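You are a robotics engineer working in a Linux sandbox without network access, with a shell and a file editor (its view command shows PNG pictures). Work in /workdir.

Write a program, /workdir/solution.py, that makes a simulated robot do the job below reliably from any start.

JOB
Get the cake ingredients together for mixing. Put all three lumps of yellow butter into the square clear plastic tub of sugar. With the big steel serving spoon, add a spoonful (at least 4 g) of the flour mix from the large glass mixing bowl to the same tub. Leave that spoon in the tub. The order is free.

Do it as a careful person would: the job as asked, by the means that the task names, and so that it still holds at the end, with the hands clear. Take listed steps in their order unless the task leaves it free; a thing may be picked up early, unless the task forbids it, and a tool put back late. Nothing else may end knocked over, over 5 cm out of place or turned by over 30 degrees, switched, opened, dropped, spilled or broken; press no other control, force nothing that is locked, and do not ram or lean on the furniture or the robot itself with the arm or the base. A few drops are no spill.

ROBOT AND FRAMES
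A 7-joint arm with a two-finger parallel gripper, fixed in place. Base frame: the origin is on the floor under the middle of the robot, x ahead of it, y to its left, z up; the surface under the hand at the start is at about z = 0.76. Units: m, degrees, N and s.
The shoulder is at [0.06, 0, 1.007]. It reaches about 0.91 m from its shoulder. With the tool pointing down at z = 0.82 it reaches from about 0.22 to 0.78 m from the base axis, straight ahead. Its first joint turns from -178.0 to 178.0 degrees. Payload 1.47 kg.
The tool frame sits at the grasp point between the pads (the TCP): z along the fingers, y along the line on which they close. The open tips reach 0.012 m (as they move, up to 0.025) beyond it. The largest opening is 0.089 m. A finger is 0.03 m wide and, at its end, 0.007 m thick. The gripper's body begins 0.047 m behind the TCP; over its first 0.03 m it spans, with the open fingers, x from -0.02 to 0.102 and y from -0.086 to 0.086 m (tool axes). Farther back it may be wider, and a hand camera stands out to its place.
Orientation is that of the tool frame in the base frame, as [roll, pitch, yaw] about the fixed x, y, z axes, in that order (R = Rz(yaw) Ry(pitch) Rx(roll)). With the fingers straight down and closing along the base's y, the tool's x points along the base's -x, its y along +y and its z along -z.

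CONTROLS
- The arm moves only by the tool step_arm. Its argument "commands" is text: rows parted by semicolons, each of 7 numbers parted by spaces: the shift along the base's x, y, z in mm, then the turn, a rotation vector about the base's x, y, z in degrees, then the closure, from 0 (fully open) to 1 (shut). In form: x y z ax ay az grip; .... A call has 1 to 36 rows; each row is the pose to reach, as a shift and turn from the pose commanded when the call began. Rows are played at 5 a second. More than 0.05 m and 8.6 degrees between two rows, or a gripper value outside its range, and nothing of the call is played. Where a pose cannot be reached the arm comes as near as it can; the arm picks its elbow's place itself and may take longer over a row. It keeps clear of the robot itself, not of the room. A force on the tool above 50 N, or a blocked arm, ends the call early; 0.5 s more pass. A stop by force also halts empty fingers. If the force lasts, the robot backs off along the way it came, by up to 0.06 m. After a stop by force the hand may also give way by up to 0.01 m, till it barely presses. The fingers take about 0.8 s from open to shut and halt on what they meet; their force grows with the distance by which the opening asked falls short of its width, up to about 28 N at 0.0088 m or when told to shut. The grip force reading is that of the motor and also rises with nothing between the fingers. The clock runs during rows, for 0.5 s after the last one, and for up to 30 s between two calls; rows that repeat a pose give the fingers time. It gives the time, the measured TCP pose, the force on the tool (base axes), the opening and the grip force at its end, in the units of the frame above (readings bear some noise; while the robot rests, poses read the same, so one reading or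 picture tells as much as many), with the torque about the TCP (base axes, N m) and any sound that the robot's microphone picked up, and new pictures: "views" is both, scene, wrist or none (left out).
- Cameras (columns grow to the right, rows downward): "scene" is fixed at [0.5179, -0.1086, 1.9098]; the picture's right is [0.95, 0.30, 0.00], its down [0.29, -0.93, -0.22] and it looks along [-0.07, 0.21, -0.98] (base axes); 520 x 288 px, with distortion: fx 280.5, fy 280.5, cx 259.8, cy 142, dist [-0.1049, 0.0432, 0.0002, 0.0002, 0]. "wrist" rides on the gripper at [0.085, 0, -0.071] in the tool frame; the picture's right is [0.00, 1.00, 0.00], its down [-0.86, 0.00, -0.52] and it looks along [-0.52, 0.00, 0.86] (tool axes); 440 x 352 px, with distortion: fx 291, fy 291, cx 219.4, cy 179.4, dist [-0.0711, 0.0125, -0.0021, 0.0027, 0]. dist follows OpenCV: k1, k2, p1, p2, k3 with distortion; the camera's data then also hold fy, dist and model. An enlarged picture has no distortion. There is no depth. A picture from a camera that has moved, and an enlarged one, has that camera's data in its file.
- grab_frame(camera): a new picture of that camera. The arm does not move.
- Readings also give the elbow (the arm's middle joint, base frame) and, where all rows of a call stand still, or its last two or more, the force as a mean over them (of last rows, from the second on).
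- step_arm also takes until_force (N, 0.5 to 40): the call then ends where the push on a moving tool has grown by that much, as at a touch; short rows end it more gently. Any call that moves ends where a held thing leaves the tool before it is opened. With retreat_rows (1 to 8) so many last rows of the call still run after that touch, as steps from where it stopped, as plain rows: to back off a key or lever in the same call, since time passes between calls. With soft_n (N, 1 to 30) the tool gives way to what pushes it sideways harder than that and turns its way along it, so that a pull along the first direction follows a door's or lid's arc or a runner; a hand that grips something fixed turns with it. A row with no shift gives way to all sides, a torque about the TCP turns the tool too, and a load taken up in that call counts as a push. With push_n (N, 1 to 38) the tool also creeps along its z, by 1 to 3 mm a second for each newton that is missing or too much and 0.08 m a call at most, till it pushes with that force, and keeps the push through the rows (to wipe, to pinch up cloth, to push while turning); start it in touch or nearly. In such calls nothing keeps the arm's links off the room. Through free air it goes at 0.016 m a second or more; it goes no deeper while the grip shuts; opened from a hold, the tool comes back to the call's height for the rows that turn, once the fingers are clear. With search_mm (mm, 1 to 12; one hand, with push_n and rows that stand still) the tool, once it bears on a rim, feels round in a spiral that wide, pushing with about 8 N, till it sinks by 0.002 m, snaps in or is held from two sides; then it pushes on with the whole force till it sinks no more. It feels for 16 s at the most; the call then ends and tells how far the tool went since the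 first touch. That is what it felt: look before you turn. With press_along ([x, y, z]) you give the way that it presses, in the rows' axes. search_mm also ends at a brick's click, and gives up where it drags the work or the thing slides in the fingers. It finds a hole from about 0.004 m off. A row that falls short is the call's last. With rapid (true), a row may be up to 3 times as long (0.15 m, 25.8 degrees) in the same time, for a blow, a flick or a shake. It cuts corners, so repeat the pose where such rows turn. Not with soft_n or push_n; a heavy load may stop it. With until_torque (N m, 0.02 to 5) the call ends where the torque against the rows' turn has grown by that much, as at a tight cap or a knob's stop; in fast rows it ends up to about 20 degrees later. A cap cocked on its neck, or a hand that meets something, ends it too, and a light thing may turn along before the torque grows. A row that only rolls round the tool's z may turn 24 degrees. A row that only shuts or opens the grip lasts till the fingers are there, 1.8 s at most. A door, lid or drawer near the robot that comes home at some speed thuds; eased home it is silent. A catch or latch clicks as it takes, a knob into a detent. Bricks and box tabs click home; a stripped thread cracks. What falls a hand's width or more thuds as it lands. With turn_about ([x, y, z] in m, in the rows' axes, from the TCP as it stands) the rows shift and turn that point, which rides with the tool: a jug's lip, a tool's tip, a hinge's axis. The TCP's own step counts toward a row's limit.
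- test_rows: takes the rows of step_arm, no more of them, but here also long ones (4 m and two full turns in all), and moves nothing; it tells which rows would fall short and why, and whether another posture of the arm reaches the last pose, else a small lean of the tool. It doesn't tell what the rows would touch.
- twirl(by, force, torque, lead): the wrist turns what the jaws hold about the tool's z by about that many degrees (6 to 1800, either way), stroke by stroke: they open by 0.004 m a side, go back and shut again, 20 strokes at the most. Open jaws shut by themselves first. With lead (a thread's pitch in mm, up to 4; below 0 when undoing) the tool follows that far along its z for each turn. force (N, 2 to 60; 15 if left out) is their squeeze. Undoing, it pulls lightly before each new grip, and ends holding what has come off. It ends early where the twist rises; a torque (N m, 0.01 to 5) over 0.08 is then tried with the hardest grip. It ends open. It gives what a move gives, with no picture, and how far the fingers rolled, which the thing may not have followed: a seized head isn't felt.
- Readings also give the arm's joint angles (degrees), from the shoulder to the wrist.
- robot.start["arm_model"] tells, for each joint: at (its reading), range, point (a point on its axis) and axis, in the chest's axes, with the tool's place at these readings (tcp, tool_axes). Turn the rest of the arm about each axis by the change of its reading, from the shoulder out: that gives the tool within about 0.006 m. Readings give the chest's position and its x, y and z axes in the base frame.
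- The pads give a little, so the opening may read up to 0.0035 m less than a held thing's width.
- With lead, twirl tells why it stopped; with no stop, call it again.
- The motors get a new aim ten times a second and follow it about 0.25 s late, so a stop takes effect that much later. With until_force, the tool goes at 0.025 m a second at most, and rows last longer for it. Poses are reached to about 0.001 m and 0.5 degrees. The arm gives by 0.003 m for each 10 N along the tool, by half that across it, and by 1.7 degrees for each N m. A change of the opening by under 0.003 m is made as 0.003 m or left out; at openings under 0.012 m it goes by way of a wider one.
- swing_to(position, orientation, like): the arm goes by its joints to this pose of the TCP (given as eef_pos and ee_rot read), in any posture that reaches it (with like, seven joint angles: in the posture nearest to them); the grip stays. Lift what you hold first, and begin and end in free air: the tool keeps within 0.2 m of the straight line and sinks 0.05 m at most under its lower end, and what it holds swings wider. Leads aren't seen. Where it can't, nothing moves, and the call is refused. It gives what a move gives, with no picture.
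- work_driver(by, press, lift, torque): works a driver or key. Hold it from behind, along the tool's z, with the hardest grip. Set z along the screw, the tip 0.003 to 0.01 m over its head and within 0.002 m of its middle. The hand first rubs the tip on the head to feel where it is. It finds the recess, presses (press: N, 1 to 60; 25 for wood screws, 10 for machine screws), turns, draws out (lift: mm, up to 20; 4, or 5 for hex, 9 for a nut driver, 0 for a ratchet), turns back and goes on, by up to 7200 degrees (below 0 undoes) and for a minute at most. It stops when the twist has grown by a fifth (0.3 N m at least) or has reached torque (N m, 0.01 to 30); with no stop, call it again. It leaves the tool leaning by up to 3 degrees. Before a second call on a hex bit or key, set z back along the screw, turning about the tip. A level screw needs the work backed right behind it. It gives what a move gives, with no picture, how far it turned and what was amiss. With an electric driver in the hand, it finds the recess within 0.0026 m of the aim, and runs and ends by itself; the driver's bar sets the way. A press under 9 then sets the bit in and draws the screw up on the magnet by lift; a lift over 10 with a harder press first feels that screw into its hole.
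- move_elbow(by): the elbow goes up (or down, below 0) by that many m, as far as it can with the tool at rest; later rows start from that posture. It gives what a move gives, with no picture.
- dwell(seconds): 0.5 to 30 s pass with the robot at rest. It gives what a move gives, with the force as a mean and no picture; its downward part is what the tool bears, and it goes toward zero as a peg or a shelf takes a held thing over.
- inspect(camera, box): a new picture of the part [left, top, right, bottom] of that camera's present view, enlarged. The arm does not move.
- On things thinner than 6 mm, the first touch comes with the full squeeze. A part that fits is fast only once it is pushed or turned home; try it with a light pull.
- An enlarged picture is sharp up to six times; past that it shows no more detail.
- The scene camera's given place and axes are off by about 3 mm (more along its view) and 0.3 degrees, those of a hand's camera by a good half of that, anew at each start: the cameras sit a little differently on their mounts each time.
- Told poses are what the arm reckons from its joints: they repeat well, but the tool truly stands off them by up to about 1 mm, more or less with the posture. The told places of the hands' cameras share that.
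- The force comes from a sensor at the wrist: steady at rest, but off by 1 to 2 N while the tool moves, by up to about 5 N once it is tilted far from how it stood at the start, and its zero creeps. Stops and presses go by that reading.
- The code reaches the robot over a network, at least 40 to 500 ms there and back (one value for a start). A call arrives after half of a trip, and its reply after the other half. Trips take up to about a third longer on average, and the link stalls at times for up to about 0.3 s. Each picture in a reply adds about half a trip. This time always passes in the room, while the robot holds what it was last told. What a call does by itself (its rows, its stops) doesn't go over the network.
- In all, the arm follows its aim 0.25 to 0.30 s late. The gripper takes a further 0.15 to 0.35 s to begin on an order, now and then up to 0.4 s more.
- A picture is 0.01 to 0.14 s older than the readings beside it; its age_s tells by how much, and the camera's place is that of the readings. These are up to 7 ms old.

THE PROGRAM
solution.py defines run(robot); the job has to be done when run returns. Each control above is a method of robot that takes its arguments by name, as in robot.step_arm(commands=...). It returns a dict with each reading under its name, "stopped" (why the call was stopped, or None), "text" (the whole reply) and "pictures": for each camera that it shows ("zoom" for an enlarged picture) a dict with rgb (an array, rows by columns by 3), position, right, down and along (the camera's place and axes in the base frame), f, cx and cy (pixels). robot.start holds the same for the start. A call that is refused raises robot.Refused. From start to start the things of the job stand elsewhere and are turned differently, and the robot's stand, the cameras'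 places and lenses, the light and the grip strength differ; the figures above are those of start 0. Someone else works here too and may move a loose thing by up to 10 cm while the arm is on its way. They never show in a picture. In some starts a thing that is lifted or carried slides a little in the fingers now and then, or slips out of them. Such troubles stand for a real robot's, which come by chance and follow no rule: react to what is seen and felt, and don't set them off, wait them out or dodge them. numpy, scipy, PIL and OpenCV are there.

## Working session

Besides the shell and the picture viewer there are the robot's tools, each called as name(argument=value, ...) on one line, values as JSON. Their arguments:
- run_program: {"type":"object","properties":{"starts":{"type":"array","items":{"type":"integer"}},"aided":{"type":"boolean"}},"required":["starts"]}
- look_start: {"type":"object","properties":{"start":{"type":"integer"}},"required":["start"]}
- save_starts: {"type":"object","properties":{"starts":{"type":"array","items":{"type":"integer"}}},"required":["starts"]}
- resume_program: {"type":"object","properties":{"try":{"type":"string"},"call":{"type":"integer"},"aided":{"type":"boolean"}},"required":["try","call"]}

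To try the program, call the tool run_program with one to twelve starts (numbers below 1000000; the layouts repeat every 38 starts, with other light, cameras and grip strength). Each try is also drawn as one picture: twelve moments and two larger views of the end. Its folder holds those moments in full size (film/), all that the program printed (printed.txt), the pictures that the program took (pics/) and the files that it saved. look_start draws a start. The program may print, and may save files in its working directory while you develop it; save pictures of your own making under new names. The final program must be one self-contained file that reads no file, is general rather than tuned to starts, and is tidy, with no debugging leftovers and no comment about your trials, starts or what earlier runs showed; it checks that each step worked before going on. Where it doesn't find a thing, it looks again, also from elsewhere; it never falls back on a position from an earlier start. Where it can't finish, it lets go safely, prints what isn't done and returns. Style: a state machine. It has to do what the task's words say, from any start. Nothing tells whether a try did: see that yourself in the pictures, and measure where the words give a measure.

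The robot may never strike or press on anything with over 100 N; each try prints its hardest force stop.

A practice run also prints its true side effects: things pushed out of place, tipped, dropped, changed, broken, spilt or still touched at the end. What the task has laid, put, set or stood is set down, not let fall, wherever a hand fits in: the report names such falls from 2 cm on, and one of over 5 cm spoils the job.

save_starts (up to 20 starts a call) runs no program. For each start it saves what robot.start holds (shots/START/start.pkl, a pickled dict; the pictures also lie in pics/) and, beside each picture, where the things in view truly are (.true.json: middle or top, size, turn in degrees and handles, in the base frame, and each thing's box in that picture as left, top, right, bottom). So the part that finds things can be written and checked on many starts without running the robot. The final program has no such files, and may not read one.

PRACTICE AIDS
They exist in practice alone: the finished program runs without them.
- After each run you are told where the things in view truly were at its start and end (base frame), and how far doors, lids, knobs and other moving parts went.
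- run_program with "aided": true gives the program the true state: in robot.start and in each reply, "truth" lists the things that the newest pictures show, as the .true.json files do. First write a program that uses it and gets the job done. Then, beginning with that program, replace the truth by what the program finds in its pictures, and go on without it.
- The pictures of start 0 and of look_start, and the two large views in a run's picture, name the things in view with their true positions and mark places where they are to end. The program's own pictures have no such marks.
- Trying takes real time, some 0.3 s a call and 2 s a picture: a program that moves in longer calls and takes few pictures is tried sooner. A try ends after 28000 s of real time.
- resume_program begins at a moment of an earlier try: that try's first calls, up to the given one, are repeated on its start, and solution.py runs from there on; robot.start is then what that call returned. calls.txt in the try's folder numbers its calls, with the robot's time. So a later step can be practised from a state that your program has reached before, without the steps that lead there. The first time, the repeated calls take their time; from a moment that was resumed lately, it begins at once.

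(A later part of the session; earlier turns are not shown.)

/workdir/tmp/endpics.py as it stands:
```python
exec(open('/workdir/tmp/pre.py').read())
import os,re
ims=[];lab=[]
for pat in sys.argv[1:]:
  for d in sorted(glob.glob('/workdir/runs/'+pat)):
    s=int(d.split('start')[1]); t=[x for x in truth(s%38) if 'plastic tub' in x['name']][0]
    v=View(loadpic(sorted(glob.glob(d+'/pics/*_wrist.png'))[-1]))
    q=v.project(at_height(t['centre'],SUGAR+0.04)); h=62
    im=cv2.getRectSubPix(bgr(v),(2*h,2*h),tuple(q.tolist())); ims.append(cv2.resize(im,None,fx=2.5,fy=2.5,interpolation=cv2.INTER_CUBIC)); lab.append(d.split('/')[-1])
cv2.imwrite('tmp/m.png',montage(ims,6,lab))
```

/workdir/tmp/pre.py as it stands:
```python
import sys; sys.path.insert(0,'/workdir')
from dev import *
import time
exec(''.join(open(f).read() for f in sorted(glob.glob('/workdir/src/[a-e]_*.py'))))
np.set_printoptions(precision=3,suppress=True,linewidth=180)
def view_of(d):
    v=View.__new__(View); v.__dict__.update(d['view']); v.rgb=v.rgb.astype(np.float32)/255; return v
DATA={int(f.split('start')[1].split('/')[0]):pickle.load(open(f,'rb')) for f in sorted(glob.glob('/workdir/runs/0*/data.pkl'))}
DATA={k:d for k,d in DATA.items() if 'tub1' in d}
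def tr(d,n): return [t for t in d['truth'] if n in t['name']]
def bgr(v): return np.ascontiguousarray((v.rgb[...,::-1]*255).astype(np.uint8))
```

run_program(starts=[185,186,187,188,189,190,191,192,193,194,196,197])

```text
start 185: the program ran to its end; ended at 276 s after 138 calls; force stops 0; side effects: none; picture: runs/041_start185/film.png
truly, at the start (base frame, m): butter piece middle [0.623, 0.392, 0.784], turned 17.0 degrees; clear plastic tub middle [0.517, 0.232, 0.831], turned 96.0 degrees; butter piece middle [0.503, 0.35, 0.789], turned -37.0 degrees; butter piece middle [0.654, 0.151, 0.782], turned -136.0 degrees; steel serving spoon middle [0.702, -0.06, 0.833], turned -173.0 degrees; large glass mixing bowl middle [0.654, -0.067, 0.813], turned -90.0 degrees
truly, at the end (base frame, m): butter piece middle [0.481, 0.252, 0.806], turned 14.0 degrees; clear plastic tub middle [0.516, 0.231, 0.831], turned 96.0 degrees; butter piece middle [0.514, 0.209, 0.789], turned -63.0 degrees; butter piece middle [0.534, 0.261, 0.796], turned -21.0 degrees; steel serving spoon middle [0.54, 0.259, 0.876], turned -130.0 degrees; large glass mixing bowl middle [0.654, -0.067, 0.813], turned -90.0 degrees; salt mill plunger middle [0.718, 0.351, 0.878], slid to -0.0 (shut 0.0, open 0.016); steel salt mill middle [0.718, 0.351, 0.812], turned -90.0 degrees; strawberry middle [0.776, 0.26, 0.781], turned 8.0 degrees; strawberry middle [0.78, 0.304, 0.781], turned 33.0 degrees; strawberry middle [0.794, 0.278, 0.784], turned 71.0 degrees; strawberry middle [0.806, 0.301, 0.797], turned -40.0 degrees; strawberry middle [0.797, 0.228, 0.78], turned -134.0 degrees; baking powder lid middle [0.794, 0.002, 0.857], turned -105.0 degrees; strawberry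 middle [0.827, 0.275, 0.804], turned 44.0 degrees; strawberry middle [0.814, 0.249, 0.784], turned -62.0 degrees
truly, parts that move: salt mill plunger slides from 0 (shut) to 16 (open) mm: -0 at the start, -0 to -0 on the way, -0 at the end
carry_lump: the held thing slipped
Done: the butter, a spoonful of flour and the spoon are in the tub.

start 186: the program ran to its end; ended at 298 s after 150 calls; force stops 0; side effects: none; picture: runs/041_start186/film.png
truly, at the start (base frame, m): butter piece middle [0.598, 0.402, 0.784], turned -29.0 degrees; clear plastic tub middle [0.678, 0.144, 0.831], turned 112.0 degrees; butter piece middle [0.602, 0.478, 0.789], turned 23.0 degrees; butter piece middle [0.596, 0.298, 0.782], turned 64.0 degrees; steel serving spoon middle [0.752, -0.06, 0.833], turned -173.0 degrees; large glass mixing bowl middle [0.704, -0.067, 0.813], turned -90.0 degrees
truly, at the end (base frame, m): butter piece middle [0.691, 0.171, 0.801], turned 140.0 degrees; clear plastic tub middle [0.677, 0.144, 0.831], turned 112.0 degrees; butter piece middle [0.657, 0.151, 0.804], turned -131.0 degrees; butter piece middle [0.699, 0.132, 0.797], turned 39.0 degrees; steel serving spoon middle [0.69, 0.175, 0.869], turned -113.0 degrees; large glass mixing bowl middle [0.704, -0.067, 0.813], turned -90.0 degrees; salt mill plunger middle [0.768, 0.35, 0.878], slid to -0.0 (shut 0.0, open 0.016); baking powder lid middle [0.844, 0.002, 0.857], turned -105.0 degrees; steel salt mill middle [0.768, 0.35, 0.812], turned -90.0 degrees; strawberry middle [0.826, 0.26, 0.781], turned 8.0 degrees; strawberry middle [0.867, 0.214, 0.788], turned -168.0 degrees; strawberry middle [0.847, 0.228, 0.78], turned -134.0 degrees; white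 baking powder tub middle [0.844, 0.002, 0.81], turned -105.0 degrees; gold butter wrapper middle [0.848, 0.101, 0.788], turned -112.0 degrees; strawberry middle [0.898, 0.24, 0.804], turned -108.0 degrees; strawberry middle [0.864, 0.249, 0.784], turned -62.0 degrees
truly, parts that move: salt mill plunger slides from 0 (shut) to 16 (open) mm: -0 at the start, -0 to -0 on the way, -0 at the end
Done: the butter, a spoonful of flour and the spoon are in the tub.

start 187: the program ran to its end; ended at 273 s after 133 calls; force stops 0; side effects: none; picture: runs/041_start187/film.png
truly, at the start (base frame, m): butter piece middle [0.393, 0.229, 0.784], turned 121.0 degrees; clear plastic tub middle [0.468, 0.021, 0.831], turned -72.0 degrees; butter piece middle [0.586, 0.208, 0.789], turned 132.0 degrees; butter piece middle [0.72, 0.19, 0.782], turned -94.0 degrees; steel serving spoon middle [0.652, -0.31, 0.833], turned -173.0 degrees; large glass mixing bowl middle [0.604, -0.317, 0.813], turned -90.0 degrees; salt mill plunger middle [0.668, 0.1, 0.878], slid to -0.0 (shut 0.0, open 0.016)
truly, at the end (base frame, m): butter piece middle [0.467, 0.029, 0.789], turned 70.0 degrees; clear plastic tub middle [0.468, 0.02, 0.831], turned -72.0 degrees; butter piece middle [0.447, 0.005, 0.828], turned 103.0 degrees; butter piece middle [0.474, -0.006, 0.793], turned -63.0 degrees; steel serving spoon middle [0.458, -0.011, 0.873], turned 66.0 degrees; large glass mixing bowl middle [0.604, -0.317, 0.813], turned -90.0 degrees; salt mill plunger middle [0.668, 0.1, 0.878], slid to -0.0 (shut 0.0, open 0.016); steel salt mill middle [0.668, 0.1, 0.812], turned -90.0 degrees; strawberry middle [0.726, 0.01, 0.781], turned 8.0 degrees;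 strawberry middle [0.73, 0.054, 0.781], turned 33.0 degrees; strawberry middle [0.756, 0.051, 0.797], turned -40.0 degrees; strawberry middle [0.744, 0.028, 0.784], turned 71.0 degrees; strawberry middle [0.747, -0.022, 0.78], turned -134.0 degrees; strawberry middle [0.777, 0.025, 0.804], turned 44.0 degrees; strawberry middle [0.764, -0.001, 0.784], turned -62.0 degrees; strawberry middle [0.756, 0.078, 0.78], turned -70.0 degrees
truly, parts that move: salt mill plunger slides from 0 (shut) to 16 (open) mm: -0 at the start, -0 to -0 on the way, -0 at the end
Done: the butter, a spoonful of flour and the spoon are in the tub.

start 188: the program ran to its end; ended at 321 s after 134 calls; force stops 0; side effects: none; picture: runs/041_start188/film.png
truly, at the start (base frame, m): butter piece middle [0.307, 0.346, 0.784], turned 166.0 degrees; clear plastic tub middle [0.445, 0.113, 0.831], turned 156.0 degrees; butter piece middle [0.31, 0.501, 0.789], turned 146.0 degrees; butter piece middle [0.518, 0.329, 0.782], turned -21.0 degrees; steel serving spoon middle [0.702, -0.06, 0.833], turned -173.0 degrees; large glass mixing bowl middle [0.654, -0.067, 0.813], turned -90.0 degrees
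truly, at the end (base frame, m): butter piece middle [0.414, 0.107, 0.8], turned 108.0 degrees; clear plastic tub middle [0.445, 0.112, 0.831], turned 156.0 degrees; butter piece middle [0.47, 0.122, 0.789], turned 139.0 degrees; butter piece middle [0.462, 0.075, 0.806], turned 156.0 degrees; steel serving spoon middle [0.457, 0.08, 0.869], turned 113.0 degrees; large glass mixing bowl middle [0.654, -0.067, 0.813], turned -90.0 degrees; baking powder lid middle [0.794, 0.002, 0.857], turned -105.0 degrees
truly, parts that move: salt mill plunger slides from 0 (shut) to 16 (open) mm: -0 at the start, -0 to -0 on the way, -0 at the end
Done: the butter, a spoonful of flour and the spoon are in the tub.

start 189: the program ran to its end; ended at 348 s after 155 calls; force stops 0; side effects: none; picture: runs/041_start189/film.png
truly, at the start (base frame, m): butter piece middle [0.436, -0.626, 0.784], turned 59.0 degrees; clear plastic tub middle [0.219, -0.635, 0.831], turned 170.0 degrees; butter piece middle [0.634, -0.611, 0.789], turned 170.0 degrees; butter piece middle [0.367, -0.637, 0.782], turned 93.0 degrees; steel serving spoon middle [-0.01, -0.702, 0.833], turned 97.0 degrees; large glass mixing bowl middle [-0.017, -0.654, 0.813], turned 180.0 degrees
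truly, at the end (base frame, m): butter piece middle [0.202, -0.612, 0.816], turned 43.0 degrees; clear plastic tub middle [0.218, -0.635, 0.831], turned 170.0 degrees; butter piece middle [0.226, -0.635, 0.79], turned 160.0 degrees; butter piece middle [0.184, -0.657, 0.802], turned 24.0 degrees; steel serving spoon middle [0.19, -0.656, 0.873], turned 33.0 degrees; large glass mixing bowl middle [-0.017, -0.654, 0.813], turned 180.0 degrees; salt mill plunger middle [0.401, -0.718, 0.878], slid to -0.0 (shut 0.0, open 0.016); baking powder lid middle [0.052, -0.794, 0.857], turned 165.0 degrees; steel salt mill middle [0.401, -0.718, 0.812], turned 180.0 degrees; strawberry middle [0.31, -0.776, 0.781], turned -82.0 degrees; strawberry middle [0.264, -0.817, 0.788], turned 102.0 degrees; strawberry middle [0.278, -0.797, 0.78], turned 136.0 degrees; strawberry middle [0.325, -0.827, 0.804], turned -46.0 degrees; strawberry middle [0.328, -0.794, 0.784], turned -19.0 degrees; strawberry middle [0.29, -0.848, 0.804], turned 162.0 degrees; strawberry middle [0.299, -0.814, 0.784], turned -152.0 degrees
truly, parts that move: salt mill plunger slides from 0 (shut) to 16 (open) mm: -0 at the start, -0 to -0 on the way, -0 at the end; kitchen scale tare button slides from 0 (shut) to 2 (open) mm: -0 at the start, -0 to -0 on the way, -0 at the end
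grip_lump: the lump is not between the fingers
Done: the butter, a spoonful of flour and the spoon are in the tub.

start 190: the program ran to its end; ended at 305 s after 134 calls; force stops 0; side effects: none; picture: runs/041_start190/film.png
truly, at the start (base frame, m): butter piece middle [0.321, 0.377, 0.784], turned 103.0 degrees; clear plastic tub middle [0.593, 0.16, 0.831], turned 107.0 degrees; butter piece middle [0.673, 0.537, 0.789], turned -97.0 degrees; butter piece middle [0.437, 0.208, 0.782], turned -145.0 degrees; steel serving spoon middle [0.702, -0.06, 0.833], turned -173.0 degrees; large glass mixing bowl middle [0.654, -0.067, 0.813], turned -90.0 degrees
truly, at the end (base frame, m): butter piece middle [0.607, 0.157, 0.787], turned 50.0 degrees; clear plastic tub middle [0.592, 0.161, 0.831], turned 107.0 degrees; butter piece middle [0.574, 0.169, 0.799], turned 164.0 degrees; butter piece middle [0.606, 0.187, 0.815], turned 66.0 degrees; steel serving spoon middle [0.61, 0.191, 0.873], turned -118.0 degrees; large glass mixing bowl middle [0.654, -0.067, 0.813], turned -90.0 degrees; salt mill plunger middle [0.718, 0.35, 0.878], slid to -0.0 (shut 0.0, open 0.016); baking powder lid middle [0.794, 0.002, 0.857], turned -105.0 degrees; steel salt mill middle [0.718, 0.35, 0.812], turned -90.0 degrees; strawberry middle [0.776, 0.26, 0.781], turned 8.0 degrees; strawberry middle [0.797, 0.228, 0.78], turned -134.0 degrees; strawberry middle [0.817, 0.214, 0.788], turned -168.0 degrees; strawberry middle [0.794, 0.278, 0.784], turned 71.0 degrees; gold butter wrapper middle [0.798, 0.101, 0.788], turned -112.0 degrees; strawberry middle [0.814, 0.249, 0.784], turned -62.0 degrees; white baking powder tub middle [0.794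, 0.002, 0.81], turned -105.0 degrees
truly, parts that move: salt mill plunger slides from 0 (shut) to 16 (open) mm: -0 at the start, -0 to -0 on the way, -0 at the end
Done: the butter, a spoonful of flour and the spoon are in the tub.

start 191: the program ran to its end; ended at 318 s after 147 calls; force stops 0; side effects: none; picture: runs/041_start191/film.png
truly, at the start (base frame, m): butter piece middle [0.582, 0.056, 0.784], turned 80.0 degrees; clear plastic tub middle [0.564, 0.229, 0.831], turned 91.0 degrees; butter piece middle [0.426, 0.171, 0.789], turned 54.0 degrees; butter piece middle [0.507, 0.385, 0.782], turned 13.0 degrees; steel serving spoon middle [0.702, -0.11, 0.833], turned -173.0 degrees; large glass mixing bowl middle [0.654, -0.117, 0.813], turned -90.0 degrees
truly, at the end (base frame, m): butter piece middle [0.545, 0.242, 0.796], turned 68.0 degrees; clear plastic tub middle [0.563, 0.228, 0.831], turned 91.0 degrees; butter piece middle [0.597, 0.207, 0.808], turned 7.0 degrees; butter piece middle [0.583, 0.251, 0.793], turned 31.0 degrees; steel serving spoon middle [0.586, 0.251, 0.867], turned -134.0 degrees; large glass mixing bowl middle [0.654, -0.117, 0.813], turned -90.0 degrees; salt mill plunger middle [0.718, 0.301, 0.878], slid to -0.0 (shut 0.0, open 0.016); steel salt mill middle [0.718, 0.301, 0.812], turned -90.0 degrees; strawberry middle [0.776, 0.21, 0.781], turned 8.0 degrees; strawberry middle [0.78, 0.254, 0.781], turned 33.0 degrees; strawberry middle [0.806, 0.251, 0.797], turned -40.0 degrees; strawberry middle [0.794, 0.228, 0.784], turned 71.0 degrees; strawberry middle [0.827, 0.225, 0.804], turned 44.0 degrees; strawberry middle [0.797, 0.178, 0.78], turned -134.0 degrees; strawberry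 middle [0.806, 0.278, 0.78], turned -70.0 degrees; strawberry middle [0.814, 0.199, 0.784], turned -62.0 degrees
truly, parts that move: salt mill plunger slides from 0 (shut) to 16 (open) mm: -0 at the start, -0 to -0 on the way, -0 at the end
Done: the butter, a spoonful of flour and the spoon are in the tub.

start 192: the program ran to its end; ended at 280 s after 123 calls; force stops 0; side effects: none; picture: runs/041_start192/film.png
truly, at the start (base frame, m): butter piece middle [0.562, 0.409, 0.784], turned 121.0 degrees; clear plastic tub middle [0.496, 0.191, 0.831], turned 58.0 degrees; butter piece middle [0.316, 0.279, 0.789], turned -64.0 degrees; butter piece middle [0.655, 0.262, 0.782], turned -24.0 degrees; steel serving spoon middle [0.702, -0.11, 0.833], turned -173.0 degrees; large glass mixing bowl middle [0.654, -0.117, 0.813], turned -90.0 degrees
truly, at the end (base frame, m): butter piece middle [0.503, 0.165, 0.802], turned -168.0 degrees; clear plastic tub middle [0.496, 0.191, 0.831], turned 58.0 degrees; butter piece middle [0.476, 0.203, 0.798], turned -64.0 degrees; butter piece middle [0.529, 0.205, 0.794], turned -77.0 degrees; steel serving spoon middle [0.505, 0.152, 0.88], turned 103.0 degrees; large glass mixing bowl middle [0.654, -0.117, 0.813], turned -90.0 degrees; salt mill plunger middle [0.718, 0.301, 0.878], slid to -0.0 (shut 0.0, open 0.016); steel salt mill middle [0.718, 0.301, 0.812], turned -90.0 degrees; strawberry middle [0.776, 0.21, 0.781], turned 8.0 degrees; strawberry middle [0.78, 0.254, 0.781], turned 33.0 degrees; strawberry middle [0.794, 0.228, 0.784], turned 71.0 degrees; strawberry middle [0.806, 0.251, 0.797], turned -40.0 degrees; strawberry middle [0.797, 0.178, 0.78], turned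 -134.0 degrees
truly, parts that move: salt mill plunger slides from 0 (shut) to 16 (open) mm: -0 at the start, -0 to -0 on the way, -0 at the end
grip_lump: the lump has left the fingers
Done: the butter, a spoonful of flour and the spoon are in the tub.

start 193: the program ran to its end; ended at 299 s after 142 calls; force stops 0; side effects: none; picture: runs/041_start193/film.png
truly, at the start (base frame, m): butter piece middle [0.565, 0.407, 0.784], turned 69.0 degrees; clear plastic tub middle [0.555, 0.093, 0.831], turned 40.0 degrees; butter piece middle [0.49, 0.415, 0.789], turned 73.0 degrees; butter piece middle [0.621, 0.222, 0.782], turned -11.0 degrees; steel serving spoon middle [0.702, -0.11, 0.833], turned -173.0 degrees; large glass mixing bowl middle [0.654, -0.117, 0.813], turned -90.0 degrees
truly, at the end (base frame, m): butter piece middle [0.528, 0.114, 0.794], turned -24.0 degrees; clear plastic tub middle [0.555, 0.094, 0.831], turned 40.0 degrees; butter piece middle [0.561, 0.068, 0.797], turned 99.0 degrees; butter piece middle [0.57, 0.123, 0.794], turned -171.0 degrees; steel serving spoon middle [0.554, 0.052, 0.88], turned 87.0 degrees; large glass mixing bowl middle [0.654, -0.117, 0.813], turned -90.0 degrees; salt mill plunger middle [0.718, 0.301, 0.878], slid to -0.0 (shut 0.0, open 0.016); baking powder lid middle [0.794, -0.048, 0.857], turned -105.0 degrees; steel salt mill middle [0.718, 0.301, 0.812], turned -90.0 degrees; strawberry middle [0.776, 0.21, 0.781], turned 8.0 degrees; white baking powder tub middle [0.794, -0.048, 0.81], turned -105.0 degrees; strawberry middle [0.797, 0.178, 0.78], turned -134.0 degrees; gold butter wrapper middle [0.798, 0.051, 0.788], turned -112.0 degrees; strawberry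 middle [0.817, 0.164, 0.788], turned -168.0 degrees; strawberry middle [0.794, 0.228, 0.784], turned 71.0 degrees; strawberry middle [0.814, 0.199, 0.784], turned -62.0 degrees
truly, parts that move: salt mill plunger slides from 0 (shut) to 16 (open) mm: -0 at the start, -0 to -0 on the way, -0 at the end
Done: the butter, a spoonful of flour and the spoon are in the tub.

start 194: the program ran to its end; ended at 334 s after 146 calls; force stops 0; side effects: none; picture: runs/041_start194/film.png
truly, at the start (base frame, m): butter piece middle [0.583, 0.293, 0.784], turned 139.0 degrees; clear plastic tub middle [0.472, 0.168, 0.831], turned 78.0 degrees; butter piece middle [0.505, 0.639, 0.789], turned 1.0 degrees; butter piece middle [0.629, 0.406, 0.782], turned -102.0 degrees; steel serving spoon middle [0.702, -0.06, 0.833], turned -173.0 degrees; large glass mixing bowl middle [0.654, -0.067, 0.813], turned -90.0 degrees
truly, at the end (base frame, m): butter piece middle [0.465, 0.171, 0.793], turned 115.0 degrees; clear plastic tub middle [0.472, 0.168, 0.831], turned 78.0 degrees; butter piece middle [0.51, 0.181, 0.814], turned 0.0 degrees; butter piece middle [0.441, 0.151, 0.826], turned -127.0 degrees; steel serving spoon middle [0.491, 0.142, 0.869], turned 123.0 degrees; large glass mixing bowl middle [0.654, -0.067, 0.813], turned -90.0 degrees; salt mill plunger middle [0.718, 0.35, 0.878], slid to -0.0 (shut 0.0, open 0.016); steel salt mill middle [0.718, 0.35, 0.812], turned -90.0 degrees; baking powder lid middle [0.794, 0.002, 0.857], turned -105.0 degrees
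truly, parts that move: salt mill plunger slides from 0 (shut) to 16 (open) mm: -0 at the start, -0 to -0 on the way, -0 at the end; kitchen scale tare button slides from 0 (shut) to 2 (open) mm: -0 at the start, -0 to -0 on the way, -0 at the end
Done: the butter, a spoonful of flour and the spoon are in the tub.

start 196: the program ran to its end; ended at 283 s after 139 calls; force stops 0; side effects: none; picture: runs/041_start196/film.png
truly, at the start (base frame, m): butter piece middle [0.275, 0.17, 0.784], turned 104.0 degrees; clear plastic tub middle [0.532, -0.023, 0.831], turned 73.0 degrees; butter piece middle [0.641, 0.014, 0.789], turned -4.0 degrees; butter piece middle [0.763, 0.285, 0.782], turned -143.0 degrees; steel serving spoon middle [0.702, -0.26, 0.833], turned -173.0 degrees; large glass mixing bowl middle [0.654, -0.267, 0.813], turned -90.0 degrees
truly, at the end (base frame, m): butter piece middle [0.548, -0.045, 0.801], turned 23.0 degrees; clear plastic tub middle [0.532, -0.023, 0.831], turned 73.0 degrees; butter piece middle [0.528, -0.011, 0.792], turned 72.0 degrees; butter piece middle [0.509, 0.004, 0.825], turned 138.0 degrees; steel serving spoon middle [0.559, -0.008, 0.864], turned -151.0 degrees; large glass mixing bowl middle [0.654, -0.267, 0.813], turned -90.0 degrees; salt mill plunger middle [0.718, 0.151, 0.878], slid to -0.0 (shut 0.0, open 0.016); steel salt mill middle [0.718, 0.151, 0.812], turned -90.0 degrees; baking powder lid middle [0.794, -0.198, 0.857], turned -105.0 degrees; strawberry middle [0.776, 0.06, 0.781], turned 8.0 degrees; strawberry middle [0.797, 0.028, 0.78], turned -134.0 degrees; strawberry middle [0.794, 0.078, 0.784], turned 71.0 degrees; strawberry middle [0.817, 0.014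, 0.788], turned -168.0 degrees; strawberry middle [0.78, 0.104, 0.781], turned 33.0 degrees; strawberry middle [0.806, 0.101, 0.797], turned -40.0 degrees; strawberry middle [0.814, 0.049, 0.784], turned -62.0 degrees
truly, parts that move: salt mill plunger slides from 0 (shut) to 16 (open) mm: -0 at the start, -0 to -0 on the way, -0 at the end
Done: the butter, a spoonful of flour and the spoon are in the tub.

start 197: the program ran to its end; ended at 263 s after 131 calls; force stops 0; side effects: none; picture: runs/041_start197/film.png
truly, at the start (base frame, m): butter piece middle [0.362, 0.347, 0.784], turned -140.0 degrees; clear plastic tub middle [0.505, 0.09, 0.831], turned 122.0 degrees; butter piece middle [0.672, 0.167, 0.789], turned 75.0 degrees; butter piece middle [0.51, 0.286, 0.782], turned 70.0 degrees; steel serving spoon middle [0.702, -0.11, 0.833], turned -173.0 degrees; large glass mixing bowl middle [0.654, -0.117, 0.813], turned -90.0 degrees
truly, at the end (base frame, m): butter piece middle [0.507, 0.129, 0.803], turned -156.0 degrees; clear plastic tub middle [0.505, 0.09, 0.831], turned 122.0 degrees; butter piece middle [0.49, 0.071, 0.792], turned 83.0 degrees; butter piece middle [0.535, 0.093, 0.8], turned -25.0 degrees; steel serving spoon middle [0.54, 0.08, 0.872], turned 163.0 degrees; large glass mixing bowl middle [0.654, -0.117, 0.813], turned -90.0 degrees; baking powder lid middle [0.794, -0.048, 0.857], turned -105.0 degrees; steel salt mill middle [0.718, 0.301, 0.812], turned -90.0 degrees; strawberry middle [0.776, 0.21, 0.781], turned 8.0 degrees; white baking powder tub middle [0.794, -0.048, 0.81], turned -105.0 degrees; strawberry middle [0.797, 0.178, 0.78], turned -134.0 degrees; gold butter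 wrapper middle [0.798, 0.051, 0.788], turned -112.0 degrees
truly, parts that move: salt mill plunger slides from 0 (shut) to 16 (open) mm: -0 at the start, -0 to -0 on the way, -0 at the end
Done: the butter, a spoonful of flour and the spoon are in the tub.
```

```bash
cd /workdir; cp solution.py tmp/final_041.py; md5sum solution.py; python3 tmp/endpics.py '041*'; for s in 185 186 187 188 189 190 191 192 193 194 196 197; do echo -n "$s: "; tail -n 18 runs/041_start$s/calls.txt | awk '{printf "%s:%s ", $1, substr($4,1,4)}'; echo; done; ls runs/041_start185; grep -h -i -r " g\b" runs/0*/printed.txt 2>/dev/null | head -5
```

```text
ed4514676f2e2260a6d5e00779d34ff7  solution.py
185: 121:step 122:step 123:grab 124:step 125:grab 126:step 127:grab 128:step 129:dwel 130:grab 131:step 132:step 133:step 134:step 135:step 136:step 137:step 138:grab 
186: 133:step 134:step 135:grab 136:step 137:grab 138:step 139:grab 140:step 141:dwel 142:grab 143:step 144:step 145:step 146:step 147:step 148:step 149:step 150:grab 
187: 116:step 117:step 118:grab 119:step 120:grab 121:step 122:grab 123:step 124:dwel 125:grab 126:step 127:step 128:step 129:step 130:step 131:step 132:step 133:grab 
188: 117:step 118:step 119:grab 120:step 121:grab 122:step 123:grab 124:step 125:dwel 126:grab 127:step 128:step 129:step 130:step 131:step 132:step 133:step 134:grab 
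189: 138:step 139:step 140:grab 141:step 142:grab 143:step 144:grab 145:step 146:dwel 147:grab 148:step 149:step 150:step 151:step 152:step 153:step 154:step 155:grab 
190: 117:step 118:step 119:grab 120:step 121:grab 122:step 123:grab 124:step 125:dwel 126:grab 127:step 128:step 129:step 130:step 131:step 132:step 133:step 134:grab 
191: 130:step 131:step 132:grab 133:step 134:grab 135:step 136:grab 137:step 138:dwel 139:grab 140:step 141:step 142:step 143:step 144:step 145:step 146:step 147:grab 
192: 106:step 107:step 108:grab 109:step 110:grab 111:step 112:grab 113:step 114:dwel 115:grab 116:step 117:step 118:step 119:step 120:step 121:step 122:step 123:grab 
193: 125:step 126:step 127:grab 128:step 129:grab 130:step 131:grab 132:step 133:dwel 134:grab 135:step 136:step 137:step 138:step 139:step 140:step 141:step 142:grab 
194: 129:step 130:step 131:grab 132:step 133:grab 134:step 135:grab 136:step 137:dwel 138:grab 139:step 140:step 141:step 142:step 143:step 144:step 145:step 146:grab 
196: 122:step 123:step 124:grab 125:step 126:grab 127:step 128:grab 129:step 130:dwel 131:grab 132:step 133:step 134:step 135:step 136:step 137:step 138:step 139:grab 
197: 114:step 115:step 116:grab 117:step 118:grab 119:step 120:grab 121:step 122:dwel 123:grab 124:step 125:step 126:step 127:step 128:step 129:step 130:step 131:grab 
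calls.txt
film
film.png
pics
printed.txt
solution.py
Done: the butter, about 13 g of flour and the spoon are in the tub.
Done: the butter, about 34 g of flour and the spoon are in the tub.
Done: the butter, about 22 g of flour and the spoon are in the tub.
Done: the butter, about 34 g of flour and the spoon are in the tub.
Done: the butter, about 10 g of flour and the spoon are in the tub.
```

View /workdir/tmp/m.png

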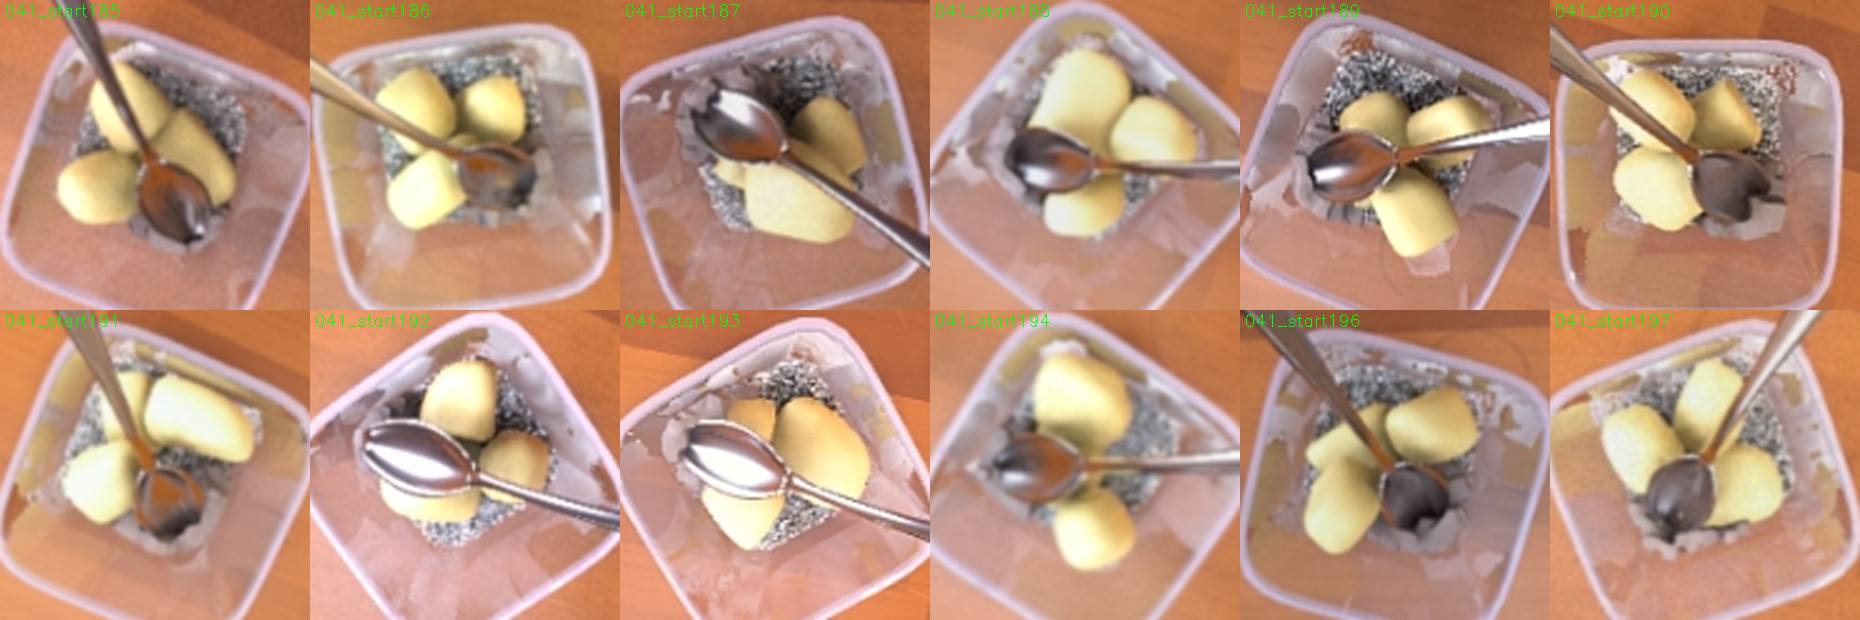

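```bash
cd /workdir; printf 'def run(robot):\n    robot.dwell(seconds=0.5)\n' > solution.py; cat solution.py
```

```text
def run(robot):
    robot.dwell(seconds=0.5)
```

resume_program(try="runs/041_start186", call=139)

```text
start 186: the program ran to its end; ended at 275 s after 1 calls; force stops 0; side effects: spilled 16 ml or g; spoon is still touched; something was spilt; picture: runs/042_start186/film.png
truly, at the start (base frame, m): butter piece middle [0.598, 0.402, 0.784], turned -29.0 degrees; clear plastic tub middle [0.678, 0.144, 0.831], turned 112.0 degrees; butter piece middle [0.602, 0.478, 0.789], turned 23.0 degrees; butter piece middle [0.596, 0.298, 0.782], turned 64.0 degrees; steel serving spoon middle [0.752, -0.06, 0.833], turned -173.0 degrees; large glass mixing bowl middle [0.704, -0.067, 0.813], turned -90.0 degrees
truly, at the end (base frame, m): butter piece middle [0.691, 0.172, 0.801], turned 140.0 degrees; clear plastic tub middle [0.677, 0.145, 0.831], turned 112.0 degrees; butter piece middle [0.656, 0.15, 0.805], turned -132.0 degrees; butter piece middle [0.699, 0.132, 0.797], turned 39.0 degrees; steel serving spoon middle [0.699, 0.203, 0.968], turned -113.0 degrees; large glass mixing bowl middle [0.704, -0.067, 0.813], turned -90.0 degrees; salt mill plunger middle [0.768, 0.35, 0.878], slid to -0.0 (shut 0.0, open 0.016); steel salt mill middle [0.768, 0.35, 0.812], turned -90.0 degrees; strawberry middle [0.826, 0.26, 0.781], turned 8.0 degrees; strawberry middle [0.847, 0.228, 0.78], turned -134.0 degrees; strawberry middle [0.844, 0.278, 0.784], turned 71.0 degrees; strawberry middle [0.867, 0.214, 0.788], turned -168.0 degrees; strawberry middle [0.864, 0.249, 0.784], turned -62.0 degrees; strawberry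 middle [0.83, 0.304, 0.781], turned 33.0 degrees; strawberry middle [0.857, 0.301, 0.797], turned -40.0 degrees; strawberry middle [0.877, 0.275, 0.804], turned 44.0 degrees
truly, parts that move: salt mill plunger slides from 0 (shut) to 16 (open) mm: -0 at the start, -0 to -0 on the way, -0 at the end
```

resume_program(try="runs/041_start192", call=112)

```text
start 192: the program ran to its end; ended at 254 s after 1 calls; force stops 0; side effects: spilled 15 ml or g; spoon is still touched; something was spilt; picture: runs/043_start192/film.png
truly, at the start (base frame, m): butter piece middle [0.562, 0.409, 0.784], turned 121.0 degrees; clear plastic tub middle [0.496, 0.191, 0.831], turned 58.0 degrees; butter piece middle [0.316, 0.279, 0.789], turned -64.0 degrees; butter piece middle [0.655, 0.262, 0.782], turned -24.0 degrees; steel serving spoon middle [0.702, -0.11, 0.833], turned -173.0 degrees; large glass mixing bowl middle [0.654, -0.117, 0.813], turned -90.0 degrees
truly, at the end (base frame, m): butter piece middle [0.502, 0.165, 0.802], turned -169.0 degrees; clear plastic tub middle [0.496, 0.191, 0.831], turned 58.0 degrees; butter piece middle [0.476, 0.204, 0.801], turned -71.0 degrees; butter piece middle [0.529, 0.204, 0.795], turned -78.0 degrees; steel serving spoon middle [0.512, 0.131, 0.967], turned 102.0 degrees; large glass mixing bowl middle [0.654, -0.117, 0.813], turned -90.0 degrees; salt mill plunger middle [0.718, 0.301, 0.878], slid to -0.0 (shut 0.0, open 0.016); steel salt mill middle [0.718, 0.301, 0.812], turned -90.0 degrees; strawberry middle [0.776, 0.21, 0.781], turned 8.0 degrees; strawberry middle [0.797, 0.178, 0.78], turned -134.0 degrees; baking powder lid middle [0.794, -0.048, 0.857], turned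 -105.0 degrees; strawberry middle [0.78, 0.254, 0.781], turned 33.0 degrees; strawberry middle [0.794, 0.228, 0.784], turned 71.0 degrees; strawberry middle [0.817, 0.164, 0.788], turned -168.0 degrees; gold butter wrapper middle [0.798, 0.051, 0.788], turned -112.0 degrees; strawberry middle [0.814, 0.199, 0.784], turned -62.0 degrees
truly, parts that move: salt mill plunger slides from 0 (shut) to 16 (open) mm: -0 at the start, -0 to -0 on the way, -0 at the end
```

resume_program(try="runs/041_start185", call=127)

```text
start 185: the program ran to its end; ended at 255 s after 1 calls; force stops 0; side effects: spilled 18 ml or g; spoon is still touched; something was spilt; picture: runs/044_start185/film.png
truly, at the start (base frame, m): butter piece middle [0.623, 0.392, 0.784], turned 17.0 degrees; clear plastic tub middle [0.517, 0.232, 0.831], turned 96.0 degrees; butter piece middle [0.503, 0.35, 0.789], turned -37.0 degrees; butter piece middle [0.654, 0.151, 0.782], turned -136.0 degrees; steel serving spoon middle [0.702, -0.06, 0.833], turned -173.0 degrees; large glass mixing bowl middle [0.654, -0.067, 0.813], turned -90.0 degrees
truly, at the end (base frame, m): butter piece middle [0.482, 0.254, 0.807], turned 14.0 degrees; clear plastic tub middle [0.517, 0.232, 0.831], turned 96.0 degrees; butter piece middle [0.515, 0.211, 0.79], turned -72.0 degrees; butter piece middle [0.535, 0.263, 0.797], turned -21.0 degrees; steel serving spoon middle [0.564, 0.278, 0.959], turned -128.0 degrees; large glass mixing bowl middle [0.654, -0.067, 0.813], turned -90.0 degrees; salt mill plunger middle [0.718, 0.351, 0.878], slid to -0.0 (shut 0.0, open 0.016); steel salt mill middle [0.718, 0.351, 0.812], turned -90.0 degrees; strawberry middle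 [0.776, 0.26, 0.781], turned 8.0 degrees; strawberry middle [0.78, 0.304, 0.781], turned 33.0 degrees; strawberry middle [0.794, 0.278, 0.784], turned 71.0 degrees; strawberry middle [0.806, 0.301, 0.797], turned -40.0 degrees; strawberry middle [0.797, 0.228, 0.78], turned -134.0 degrees; strawberry middle [0.806, 0.328, 0.78], turned -70.0 degrees; strawberry middle [0.814, 0.249, 0.784], turned -62.0 degrees; strawberry middle [0.827, 0.275, 0.804], turned 44.0 degrees
truly, parts that move: salt mill plunger slides from 0 (shut) to 16 (open) mm: -0 at the start, -0 to -0 on the way, -0 at the end
```

resume_program(try="runs/041_start187", call=122)

```text
start 187: the program ran to its end; ended at 248 s after 1 calls; force stops 0; side effects: spilled 18 ml or g; spoon is still touched; something was spilt; picture: runs/045_start187/film.png
truly, at the start (base frame, m): butter piece middle [0.393, 0.229, 0.784], turned 121.0 degrees; clear plastic tub middle [0.468, 0.021, 0.831], turned -72.0 degrees; butter piece middle [0.586, 0.208, 0.789], turned 132.0 degrees; butter piece middle [0.72, 0.19, 0.782], turned -94.0 degrees; steel serving spoon middle [0.652, -0.31, 0.833], turned -173.0 degrees; large glass mixing bowl middle [0.604, -0.317, 0.813], turned -90.0 degrees; salt mill plunger middle [0.668, 0.1, 0.878], slid to -0.0 (shut 0.0, open 0.016)
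truly, at the end (base frame, m): butter piece middle [0.468, 0.028, 0.79], turned 69.0 degrees; clear plastic tub middle [0.468, 0.02, 0.831], turned -72.0 degrees; butter piece middle [0.448, 0.005, 0.829], turned 102.0 degrees; butter piece middle [0.474, -0.006, 0.793], turned -63.0 degrees; steel serving spoon middle [0.437, -0.035, 0.962], turned 63.0 degrees; large glass mixing bowl middle [0.604, -0.317, 0.813], turned -90.0 degrees; salt mill plunger middle [0.668, 0.1, 0.878], slid to -0.0 (shut 0.0, open 0.016); steel salt mill middle [0.668, 0.1, 0.812], turned -90.0 degrees; strawberry middle [0.726, 0.01, 0.781], turned 8.0 degrees; strawberry middle [0.73, 0.054, 0.781], turned 33.0 degrees; strawberry middle [0.747, -0.022, 0.78], turned -134.0 degrees; strawberry middle [0.744, 0.028, 0.784], turned 71.0 degrees; strawberry middle [0.756, 0.051, 0.797], turned -40.0 degrees; strawberry middle [0.764, -0.001, 0.784], turned -62.0 degrees; strawberry middle [0.767, -0.036, 0.788], turned -168.0 degrees; strawberry middle [0.777, 0.025, 0.804], turned 44.0 degrees
truly, parts that move: salt mill plunger slides from 0 (shut) to 16 (open) mm: -0 at the start, -0 to -0 on the way, -0 at the end
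```

resume_program(try="runs/041_start188", call=123)

```text
start 188: the program ran to its end; ended at 294 s after 1 calls; force stops 0; side effects: spilled 15 ml or g; spoon is still touched; something was spilt; picture: runs/046_start188/film.png
truly, at the start (base frame, m): butter piece middle [0.307, 0.346, 0.784], turned 166.0 degrees; clear plastic tub middle [0.445, 0.113, 0.831], turned 156.0 degrees; butter piece middle [0.31, 0.501, 0.789], turned 146.0 degrees; butter piece middle [0.518, 0.329, 0.782], turned -21.0 degrees; steel serving spoon middle [0.702, -0.06, 0.833], turned -173.0 degrees; large glass mixing bowl middle [0.654, -0.067, 0.813], turned -90.0 degrees
truly, at the end (base frame, m): butter piece middle [0.418, 0.113, 0.8], turned 106.0 degrees; clear plastic tub middle [0.445, 0.112, 0.831], turned 156.0 degrees; butter piece middle [0.469, 0.122, 0.79], turned 138.0 degrees; butter piece middle [0.462, 0.074, 0.807], turned 155.0 degrees; steel serving spoon middle [0.472, 0.049, 0.966], turned 111.0 degrees; large glass mixing bowl middle [0.654, -0.067, 0.813], turned -90.0 degrees; baking powder lid middle [0.794, 0.002, 0.857], turned -105.0 degrees; white baking powder tub middle [0.794, 0.002, 0.81], turned -105.0 degrees; gold butter wrapper middle [0.798, 0.101, 0.788], turned -112.0 degrees; strawberry middle [0.776, 0.26, 0.781], turned 8.0 degrees; strawberry middle [0.797, 0.228, 0.78], turned -134.0 degrees; narrow steel measuring cup middle [0.86, -0.041, 0.791], turned -15.0 degrees
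truly, parts that move: salt mill plunger slides from 0 (shut) to 16 (open) mm: -0 at the start, -0 to -0 on the way, -0 at the end
```

resume_program(try="runs/041_start189", call=144)

```text
start 189: the program ran to its end; ended at 322 s after 1 calls; force stops 0; side effects: spilled 16 ml or g; spoon is still touched; something was spilt; picture: runs/047_start189/film.png
truly, at the start (base frame, m): butter piece middle [0.436, -0.626, 0.784], turned 59.0 degrees; clear plastic tub middle [0.219, -0.635, 0.831], turned 170.0 degrees; butter piece middle [0.634, -0.611, 0.789], turned 170.0 degrees; butter piece middle [0.367, -0.637, 0.782], turned 93.0 degrees; steel serving spoon middle [-0.01, -0.702, 0.833], turned 97.0 degrees; large glass mixing bowl middle [-0.017, -0.654, 0.813], turned 180.0 degrees
truly, at the end (base frame, m): butter piece middle [0.202, -0.613, 0.817], turned 43.0 degrees; clear plastic tub middle [0.219, -0.635, 0.831], turned 170.0 degrees; butter piece middle [0.226, -0.635, 0.791], turned 160.0 degrees; butter piece middle [0.185, -0.657, 0.803], turned 24.0 degrees; steel serving spoon middle [0.173, -0.674, 0.971], turned 35.0 degrees; large glass mixing bowl middle [-0.017, -0.654, 0.813], turned 180.0 degrees; baking powder lid middle [0.052, -0.794, 0.857], turned 165.0 degrees; gold butter wrapper middle [0.151, -0.798, 0.788], turned 158.0 degrees; white baking powder tub middle [0.052, -0.794, 0.81], turned 165.0 degrees; salt mill plunger middle [0.401, -0.718, 0.878], slid to -0.0 (shut 0.0, open 0.016); strawberry middle [0.264, -0.817, 0.788], turned 102.0 degrees; strawberry middle [0.278, -0.797, 0.78], turned 136.0 degrees; strawberry middle [0.31, -0.776, 0.781], turned -82.0 degrees; strawberry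 middle [0.299, -0.814, 0.784], turned -152.0 degrees; strawberry middle [0.29, -0.848, 0.804], turned 162.0 degrees; strawberry middle [0.328, -0.794, 0.784], turned -19.0 degrees
truly, parts that move: salt mill plunger slides from 0 (shut) to 16 (open) mm: -0 at the start, -0 to -0 on the way, -0 at the end; kitchen scale tare button slides from 0 (shut) to 2 (open) mm: -0 at the start, -0 to -0 on the way, -0 at the end
```

resume_program(try="runs/041_start190", call=123)

```text
start 190: the program ran to its end; ended at 281 s after 1 calls; force stops 0; side effects: spilled 14 ml or g; spoon is still touched; something was spilt; picture: runs/048_start190/film.png
truly, at the start (base frame, m): butter piece middle [0.321, 0.377, 0.784], turned 103.0 degrees; clear plastic tub middle [0.593, 0.16, 0.831], turned 107.0 degrees; butter piece middle [0.673, 0.537, 0.789], turned -97.0 degrees; butter piece middle [0.437, 0.208, 0.782], turned -145.0 degrees; steel serving spoon middle [0.702, -0.06, 0.833], turned -173.0 degrees; large glass mixing bowl middle [0.654, -0.067, 0.813], turned -90.0 degrees
truly, at the end (base frame, m): butter piece middle [0.606, 0.158, 0.788], turned 51.0 degrees; clear plastic tub middle [0.592, 0.16, 0.831], turned 107.0 degrees; butter piece middle [0.573, 0.168, 0.802], turned 156.0 degrees; butter piece middle [0.605, 0.187, 0.817], turned 63.0 degrees; steel serving spoon middle [0.619, 0.213, 0.965], turned -118.0 degrees; large glass mixing bowl middle [0.654, -0.067, 0.813], turned -90.0 degrees; salt mill plunger middle [0.718, 0.35, 0.878], slid to -0.0 (shut 0.0, open 0.016); steel salt mill middle [0.718, 0.35, 0.812], turned -90.0 degrees; strawberry middle [0.776, 0.26, 0.781], turned 8.0 degrees;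 strawberry middle [0.794, 0.278, 0.784], turned 71.0 degrees; strawberry middle [0.78, 0.304, 0.781], turned 33.0 degrees; strawberry middle [0.807, 0.301, 0.797], turned -40.0 degrees; strawberry middle [0.814, 0.249, 0.784], turned -62.0 degrees; strawberry middle [0.827, 0.275, 0.804], turned 44.0 degrees; strawberry middle [0.848, 0.24, 0.804], turned -108.0 degrees; strawberry middle [0.806, 0.328, 0.78], turned -70.0 degrees
truly, parts that move: salt mill plunger slides from 0 (shut) to 16 (open) mm: -0 at the start, -0 to -0 on the way, -0 at the end
```

resume_program(try="runs/041_start191", call=136)

```text
start 191: the program ran to its end; ended at 294 s after 1 calls; force stops 0; side effects: spilled 19 ml or g; spoon is still touched; something was spilt; picture: runs/049_start191/film.png
truly, at the start (base frame, m): butter piece middle [0.582, 0.056, 0.784], turned 80.0 degrees; clear plastic tub middle [0.564, 0.229, 0.831], turned 91.0 degrees; butter piece middle [0.426, 0.171, 0.789], turned 54.0 degrees; butter piece middle [0.507, 0.385, 0.782], turned 13.0 degrees; steel serving spoon middle [0.702, -0.11, 0.833], turned -173.0 degrees; large glass mixing bowl middle [0.654, -0.117, 0.813], turned -90.0 degrees
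truly, at the end (base frame, m): butter piece middle [0.545, 0.242, 0.796], turned 67.0 degrees; clear plastic tub middle [0.564, 0.228, 0.831], turned 91.0 degrees; butter piece middle [0.598, 0.207, 0.809], turned 6.0 degrees; butter piece middle [0.584, 0.251, 0.793], turned 31.0 degrees; steel serving spoon middle [0.615, 0.274, 0.964], turned -135.0 degrees; large glass mixing bowl middle [0.654, -0.117, 0.813], turned -90.0 degrees; salt mill plunger middle [0.718, 0.301, 0.878], slid to -0.0 (shut 0.0, open 0.016); steel salt mill middle [0.718, 0.301, 0.812], turned -90.0 degrees; strawberry middle [0.78, 0.254, 0.781], turned 33.0 degrees; strawberry middle [0.776, 0.21, 0.781], turned 8.0 degrees; strawberry middle [0.806, 0.251, 0.797], turned -40.0 degrees; strawberry middle [0.794, 0.228, 0.784], turned 71.0 degrees; strawberry middle [0.806, 0.278, 0.78], turned -70.0 degrees; strawberry middle [0.827, 0.225, 0.804], turned 44.0 degrees; strawberry middle [0.797, 0.178, 0.78], turned -134.0 degrees; strawberry middle [0.814, 0.199, 0.784], turned -62.0 degrees
truly, parts that move: salt mill plunger slides from 0 (shut) to 16 (open) mm: -0 at the start, -0 to -0 on the way, -0 at the end
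```

resume_program(try="runs/041_start193", call=131)

```text
start 193: the program ran to its end; ended at 275 s after 1 calls; force stops 0; side effects: spilled 17 ml or g; spoon is still touched; something was spilt; picture: runs/050_start193/film.png
truly, at the start (base frame, m): butter piece middle [0.565, 0.407, 0.784], turned 69.0 degrees; clear plastic tub middle [0.555, 0.093, 0.831], turned 40.0 degrees; butter piece middle [0.49, 0.415, 0.789], turned 73.0 degrees; butter piece middle [0.621, 0.222, 0.782], turned -11.0 degrees; steel serving spoon middle [0.702, -0.11, 0.833], turned -173.0 degrees; large glass mixing bowl middle [0.654, -0.117, 0.813], turned -90.0 degrees
truly, at the end (base frame, m): butter piece middle [0.529, 0.115, 0.794], turned -24.0 degrees; clear plastic tub middle [0.555, 0.094, 0.831], turned 40.0 degrees; butter piece middle [0.563, 0.07, 0.798], turned 91.0 degrees; butter piece middle [0.569, 0.125, 0.799], turned -131.0 degrees; steel serving spoon middle [0.551, 0.033, 0.961], turned 84.0 degrees; large glass mixing bowl middle [0.654, -0.117, 0.813], turned -90.0 degrees; baking powder lid middle [0.794, -0.048, 0.857], turned -105.0 degrees; white baking powder tub middle [0.794, -0.048, 0.81], turned -105.0 degrees; gold butter wrapper middle [0.798, 0.051, 0.788], turned -112.0 degrees; salt mill plunger middle [0.718, 0.301, 0.878], slid to -0.0 (shut 0.0, open 0.016); strawberry middle [0.776, 0.21, 0.781], turned 8.0 degrees; strawberry middle [0.797, 0.178, 0.78], turned -134.0 degrees; strawberry middle [0.817, 0.164, 0.788], turned -168.0 degrees; steel salt mill middle [0.718, 0.301, 0.812], turned -90.0 degrees; strawberry middle [0.814, 0.199, 0.784], turned -62.0 degrees; strawberry middle [0.794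, 0.228, 0.784], turned 71.0 degrees
truly, parts that move: salt mill plunger slides from 0 (shut) to 16 (open) mm: -0 at the start, -0 to -0 on the way, -0 at the end
```

resume_program(try="runs/041_start194", call=135)

```text
start 194: the program ran to its end; ended at 307 s after 1 calls; force stops 0; side effects: spilled 12 ml or g; spoon is still touched; something was spilt; picture: runs/051_start194/film.png
truly, at the start (base frame, m): butter piece middle [0.583, 0.293, 0.784], turned 139.0 degrees; clear plastic tub middle [0.472, 0.168, 0.831], turned 78.0 degrees; butter piece middle [0.505, 0.639, 0.789], turned 1.0 degrees; butter piece middle [0.629, 0.406, 0.782], turned -102.0 degrees; steel serving spoon middle [0.702, -0.06, 0.833], turned -173.0 degrees; large glass mixing bowl middle [0.654, -0.067, 0.813], turned -90.0 degrees
truly, at the end (base frame, m): butter piece middle [0.465, 0.171, 0.793], turned 116.0 degrees; clear plastic tub middle [0.472, 0.168, 0.831], turned 78.0 degrees; butter piece middle [0.51, 0.181, 0.814], turned 0.0 degrees; butter piece middle [0.441, 0.151, 0.827], turned -127.0 degrees; steel serving spoon middle [0.502, 0.114, 0.962], turned 122.0 degrees; large glass mixing bowl middle [0.654, -0.067, 0.813], turned -90.0 degrees; baking powder lid middle [0.794, 0.002, 0.857], turned -105.0 degrees; salt mill plunger middle [0.718, 0.35, 0.878], slid to -0.0 (shut 0.0, open 0.016); white baking powder tub middle [0.794, 0.002, 0.81], turned -105.0 degrees; gold butter wrapper middle [0.798, 0.101, 0.788], turned -112.0 degrees; steel salt mill middle [0.718, 0.35, 0.812], turned -90.0 degrees; strawberry middle [0.776, 0.26, 0.781], turned 8.0 degrees; strawberry middle [0.797, 0.228, 0.78], turned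 -134.0 degrees; strawberry middle [0.817, 0.214, 0.788], turned -168.0 degrees; strawberry middle [0.794, 0.278, 0.784], turned 71.0 degrees; strawberry middle [0.78, 0.304, 0.781], turned 33.0 degrees
truly, parts that move: salt mill plunger slides from 0 (shut) to 16 (open) mm: -0 at the start, -0 to -0 on the way, -0 at the end; kitchen scale tare button slides from 0 (shut) to 2 (open) mm: -0 at the start, -0 to -0 on the way, -0 at the end
```

resume_program(try="runs/041_start196", call=128)

```text
start 196: the program ran to its end; ended at 259 s after 1 calls; force stops 0; side effects: spilled 14 ml or g; spoon is still touched; something was spilt; picture: runs/052_start196/film.png
truly, at the start (base frame, m): butter piece middle [0.275, 0.17, 0.784], turned 104.0 degrees; clear plastic tub middle [0.532, -0.023, 0.831], turned 73.0 degrees; butter piece middle [0.641, 0.014, 0.789], turned -4.0 degrees; butter piece middle [0.763, 0.285, 0.782], turned -143.0 degrees; steel serving spoon middle [0.702, -0.26, 0.833], turned -173.0 degrees; large glass mixing bowl middle [0.654, -0.267, 0.813], turned -90.0 degrees
truly, at the end (base frame, m): butter piece middle [0.548, -0.045, 0.802], turned 24.0 degrees; clear plastic tub middle [0.532, -0.023, 0.831], turned 73.0 degrees; butter piece middle [0.527, -0.011, 0.793], turned 66.0 degrees; butter piece middle [0.508, 0.003, 0.825], turned 138.0 degrees; steel serving spoon middle [0.589, 0.006, 0.964], turned -152.0 degrees; large glass mixing bowl middle [0.654, -0.267, 0.813], turned -90.0 degrees; strawberry middle [0.776, 0.06, 0.781], turned 8.0 degrees; strawberry middle [0.797, 0.028, 0.78], turned -134.0 degrees; strawberry middle [0.794, 0.078, 0.784], turned 71.0 degrees; strawberry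 middle [0.78, 0.104, 0.781], turned 33.0 degrees; strawberry middle [0.817, 0.014, 0.788], turned -168.0 degrees; strawberry middle [0.814, 0.049, 0.784], turned -62.0 degrees; strawberry middle [0.806, 0.101, 0.797], turned -40.0 degrees; strawberry middle [0.827, 0.075, 0.804], turned 44.0 degrees; gold butter wrapper middle [0.798, -0.099, 0.788], turned -112.0 degrees; strawberry middle [0.848, 0.04, 0.804], turned -108.0 degrees
truly, parts that move: salt mill plunger slides from 0 (shut) to 16 (open) mm: -0 at the start, -0 to -0 on the way, -0 at the end
```

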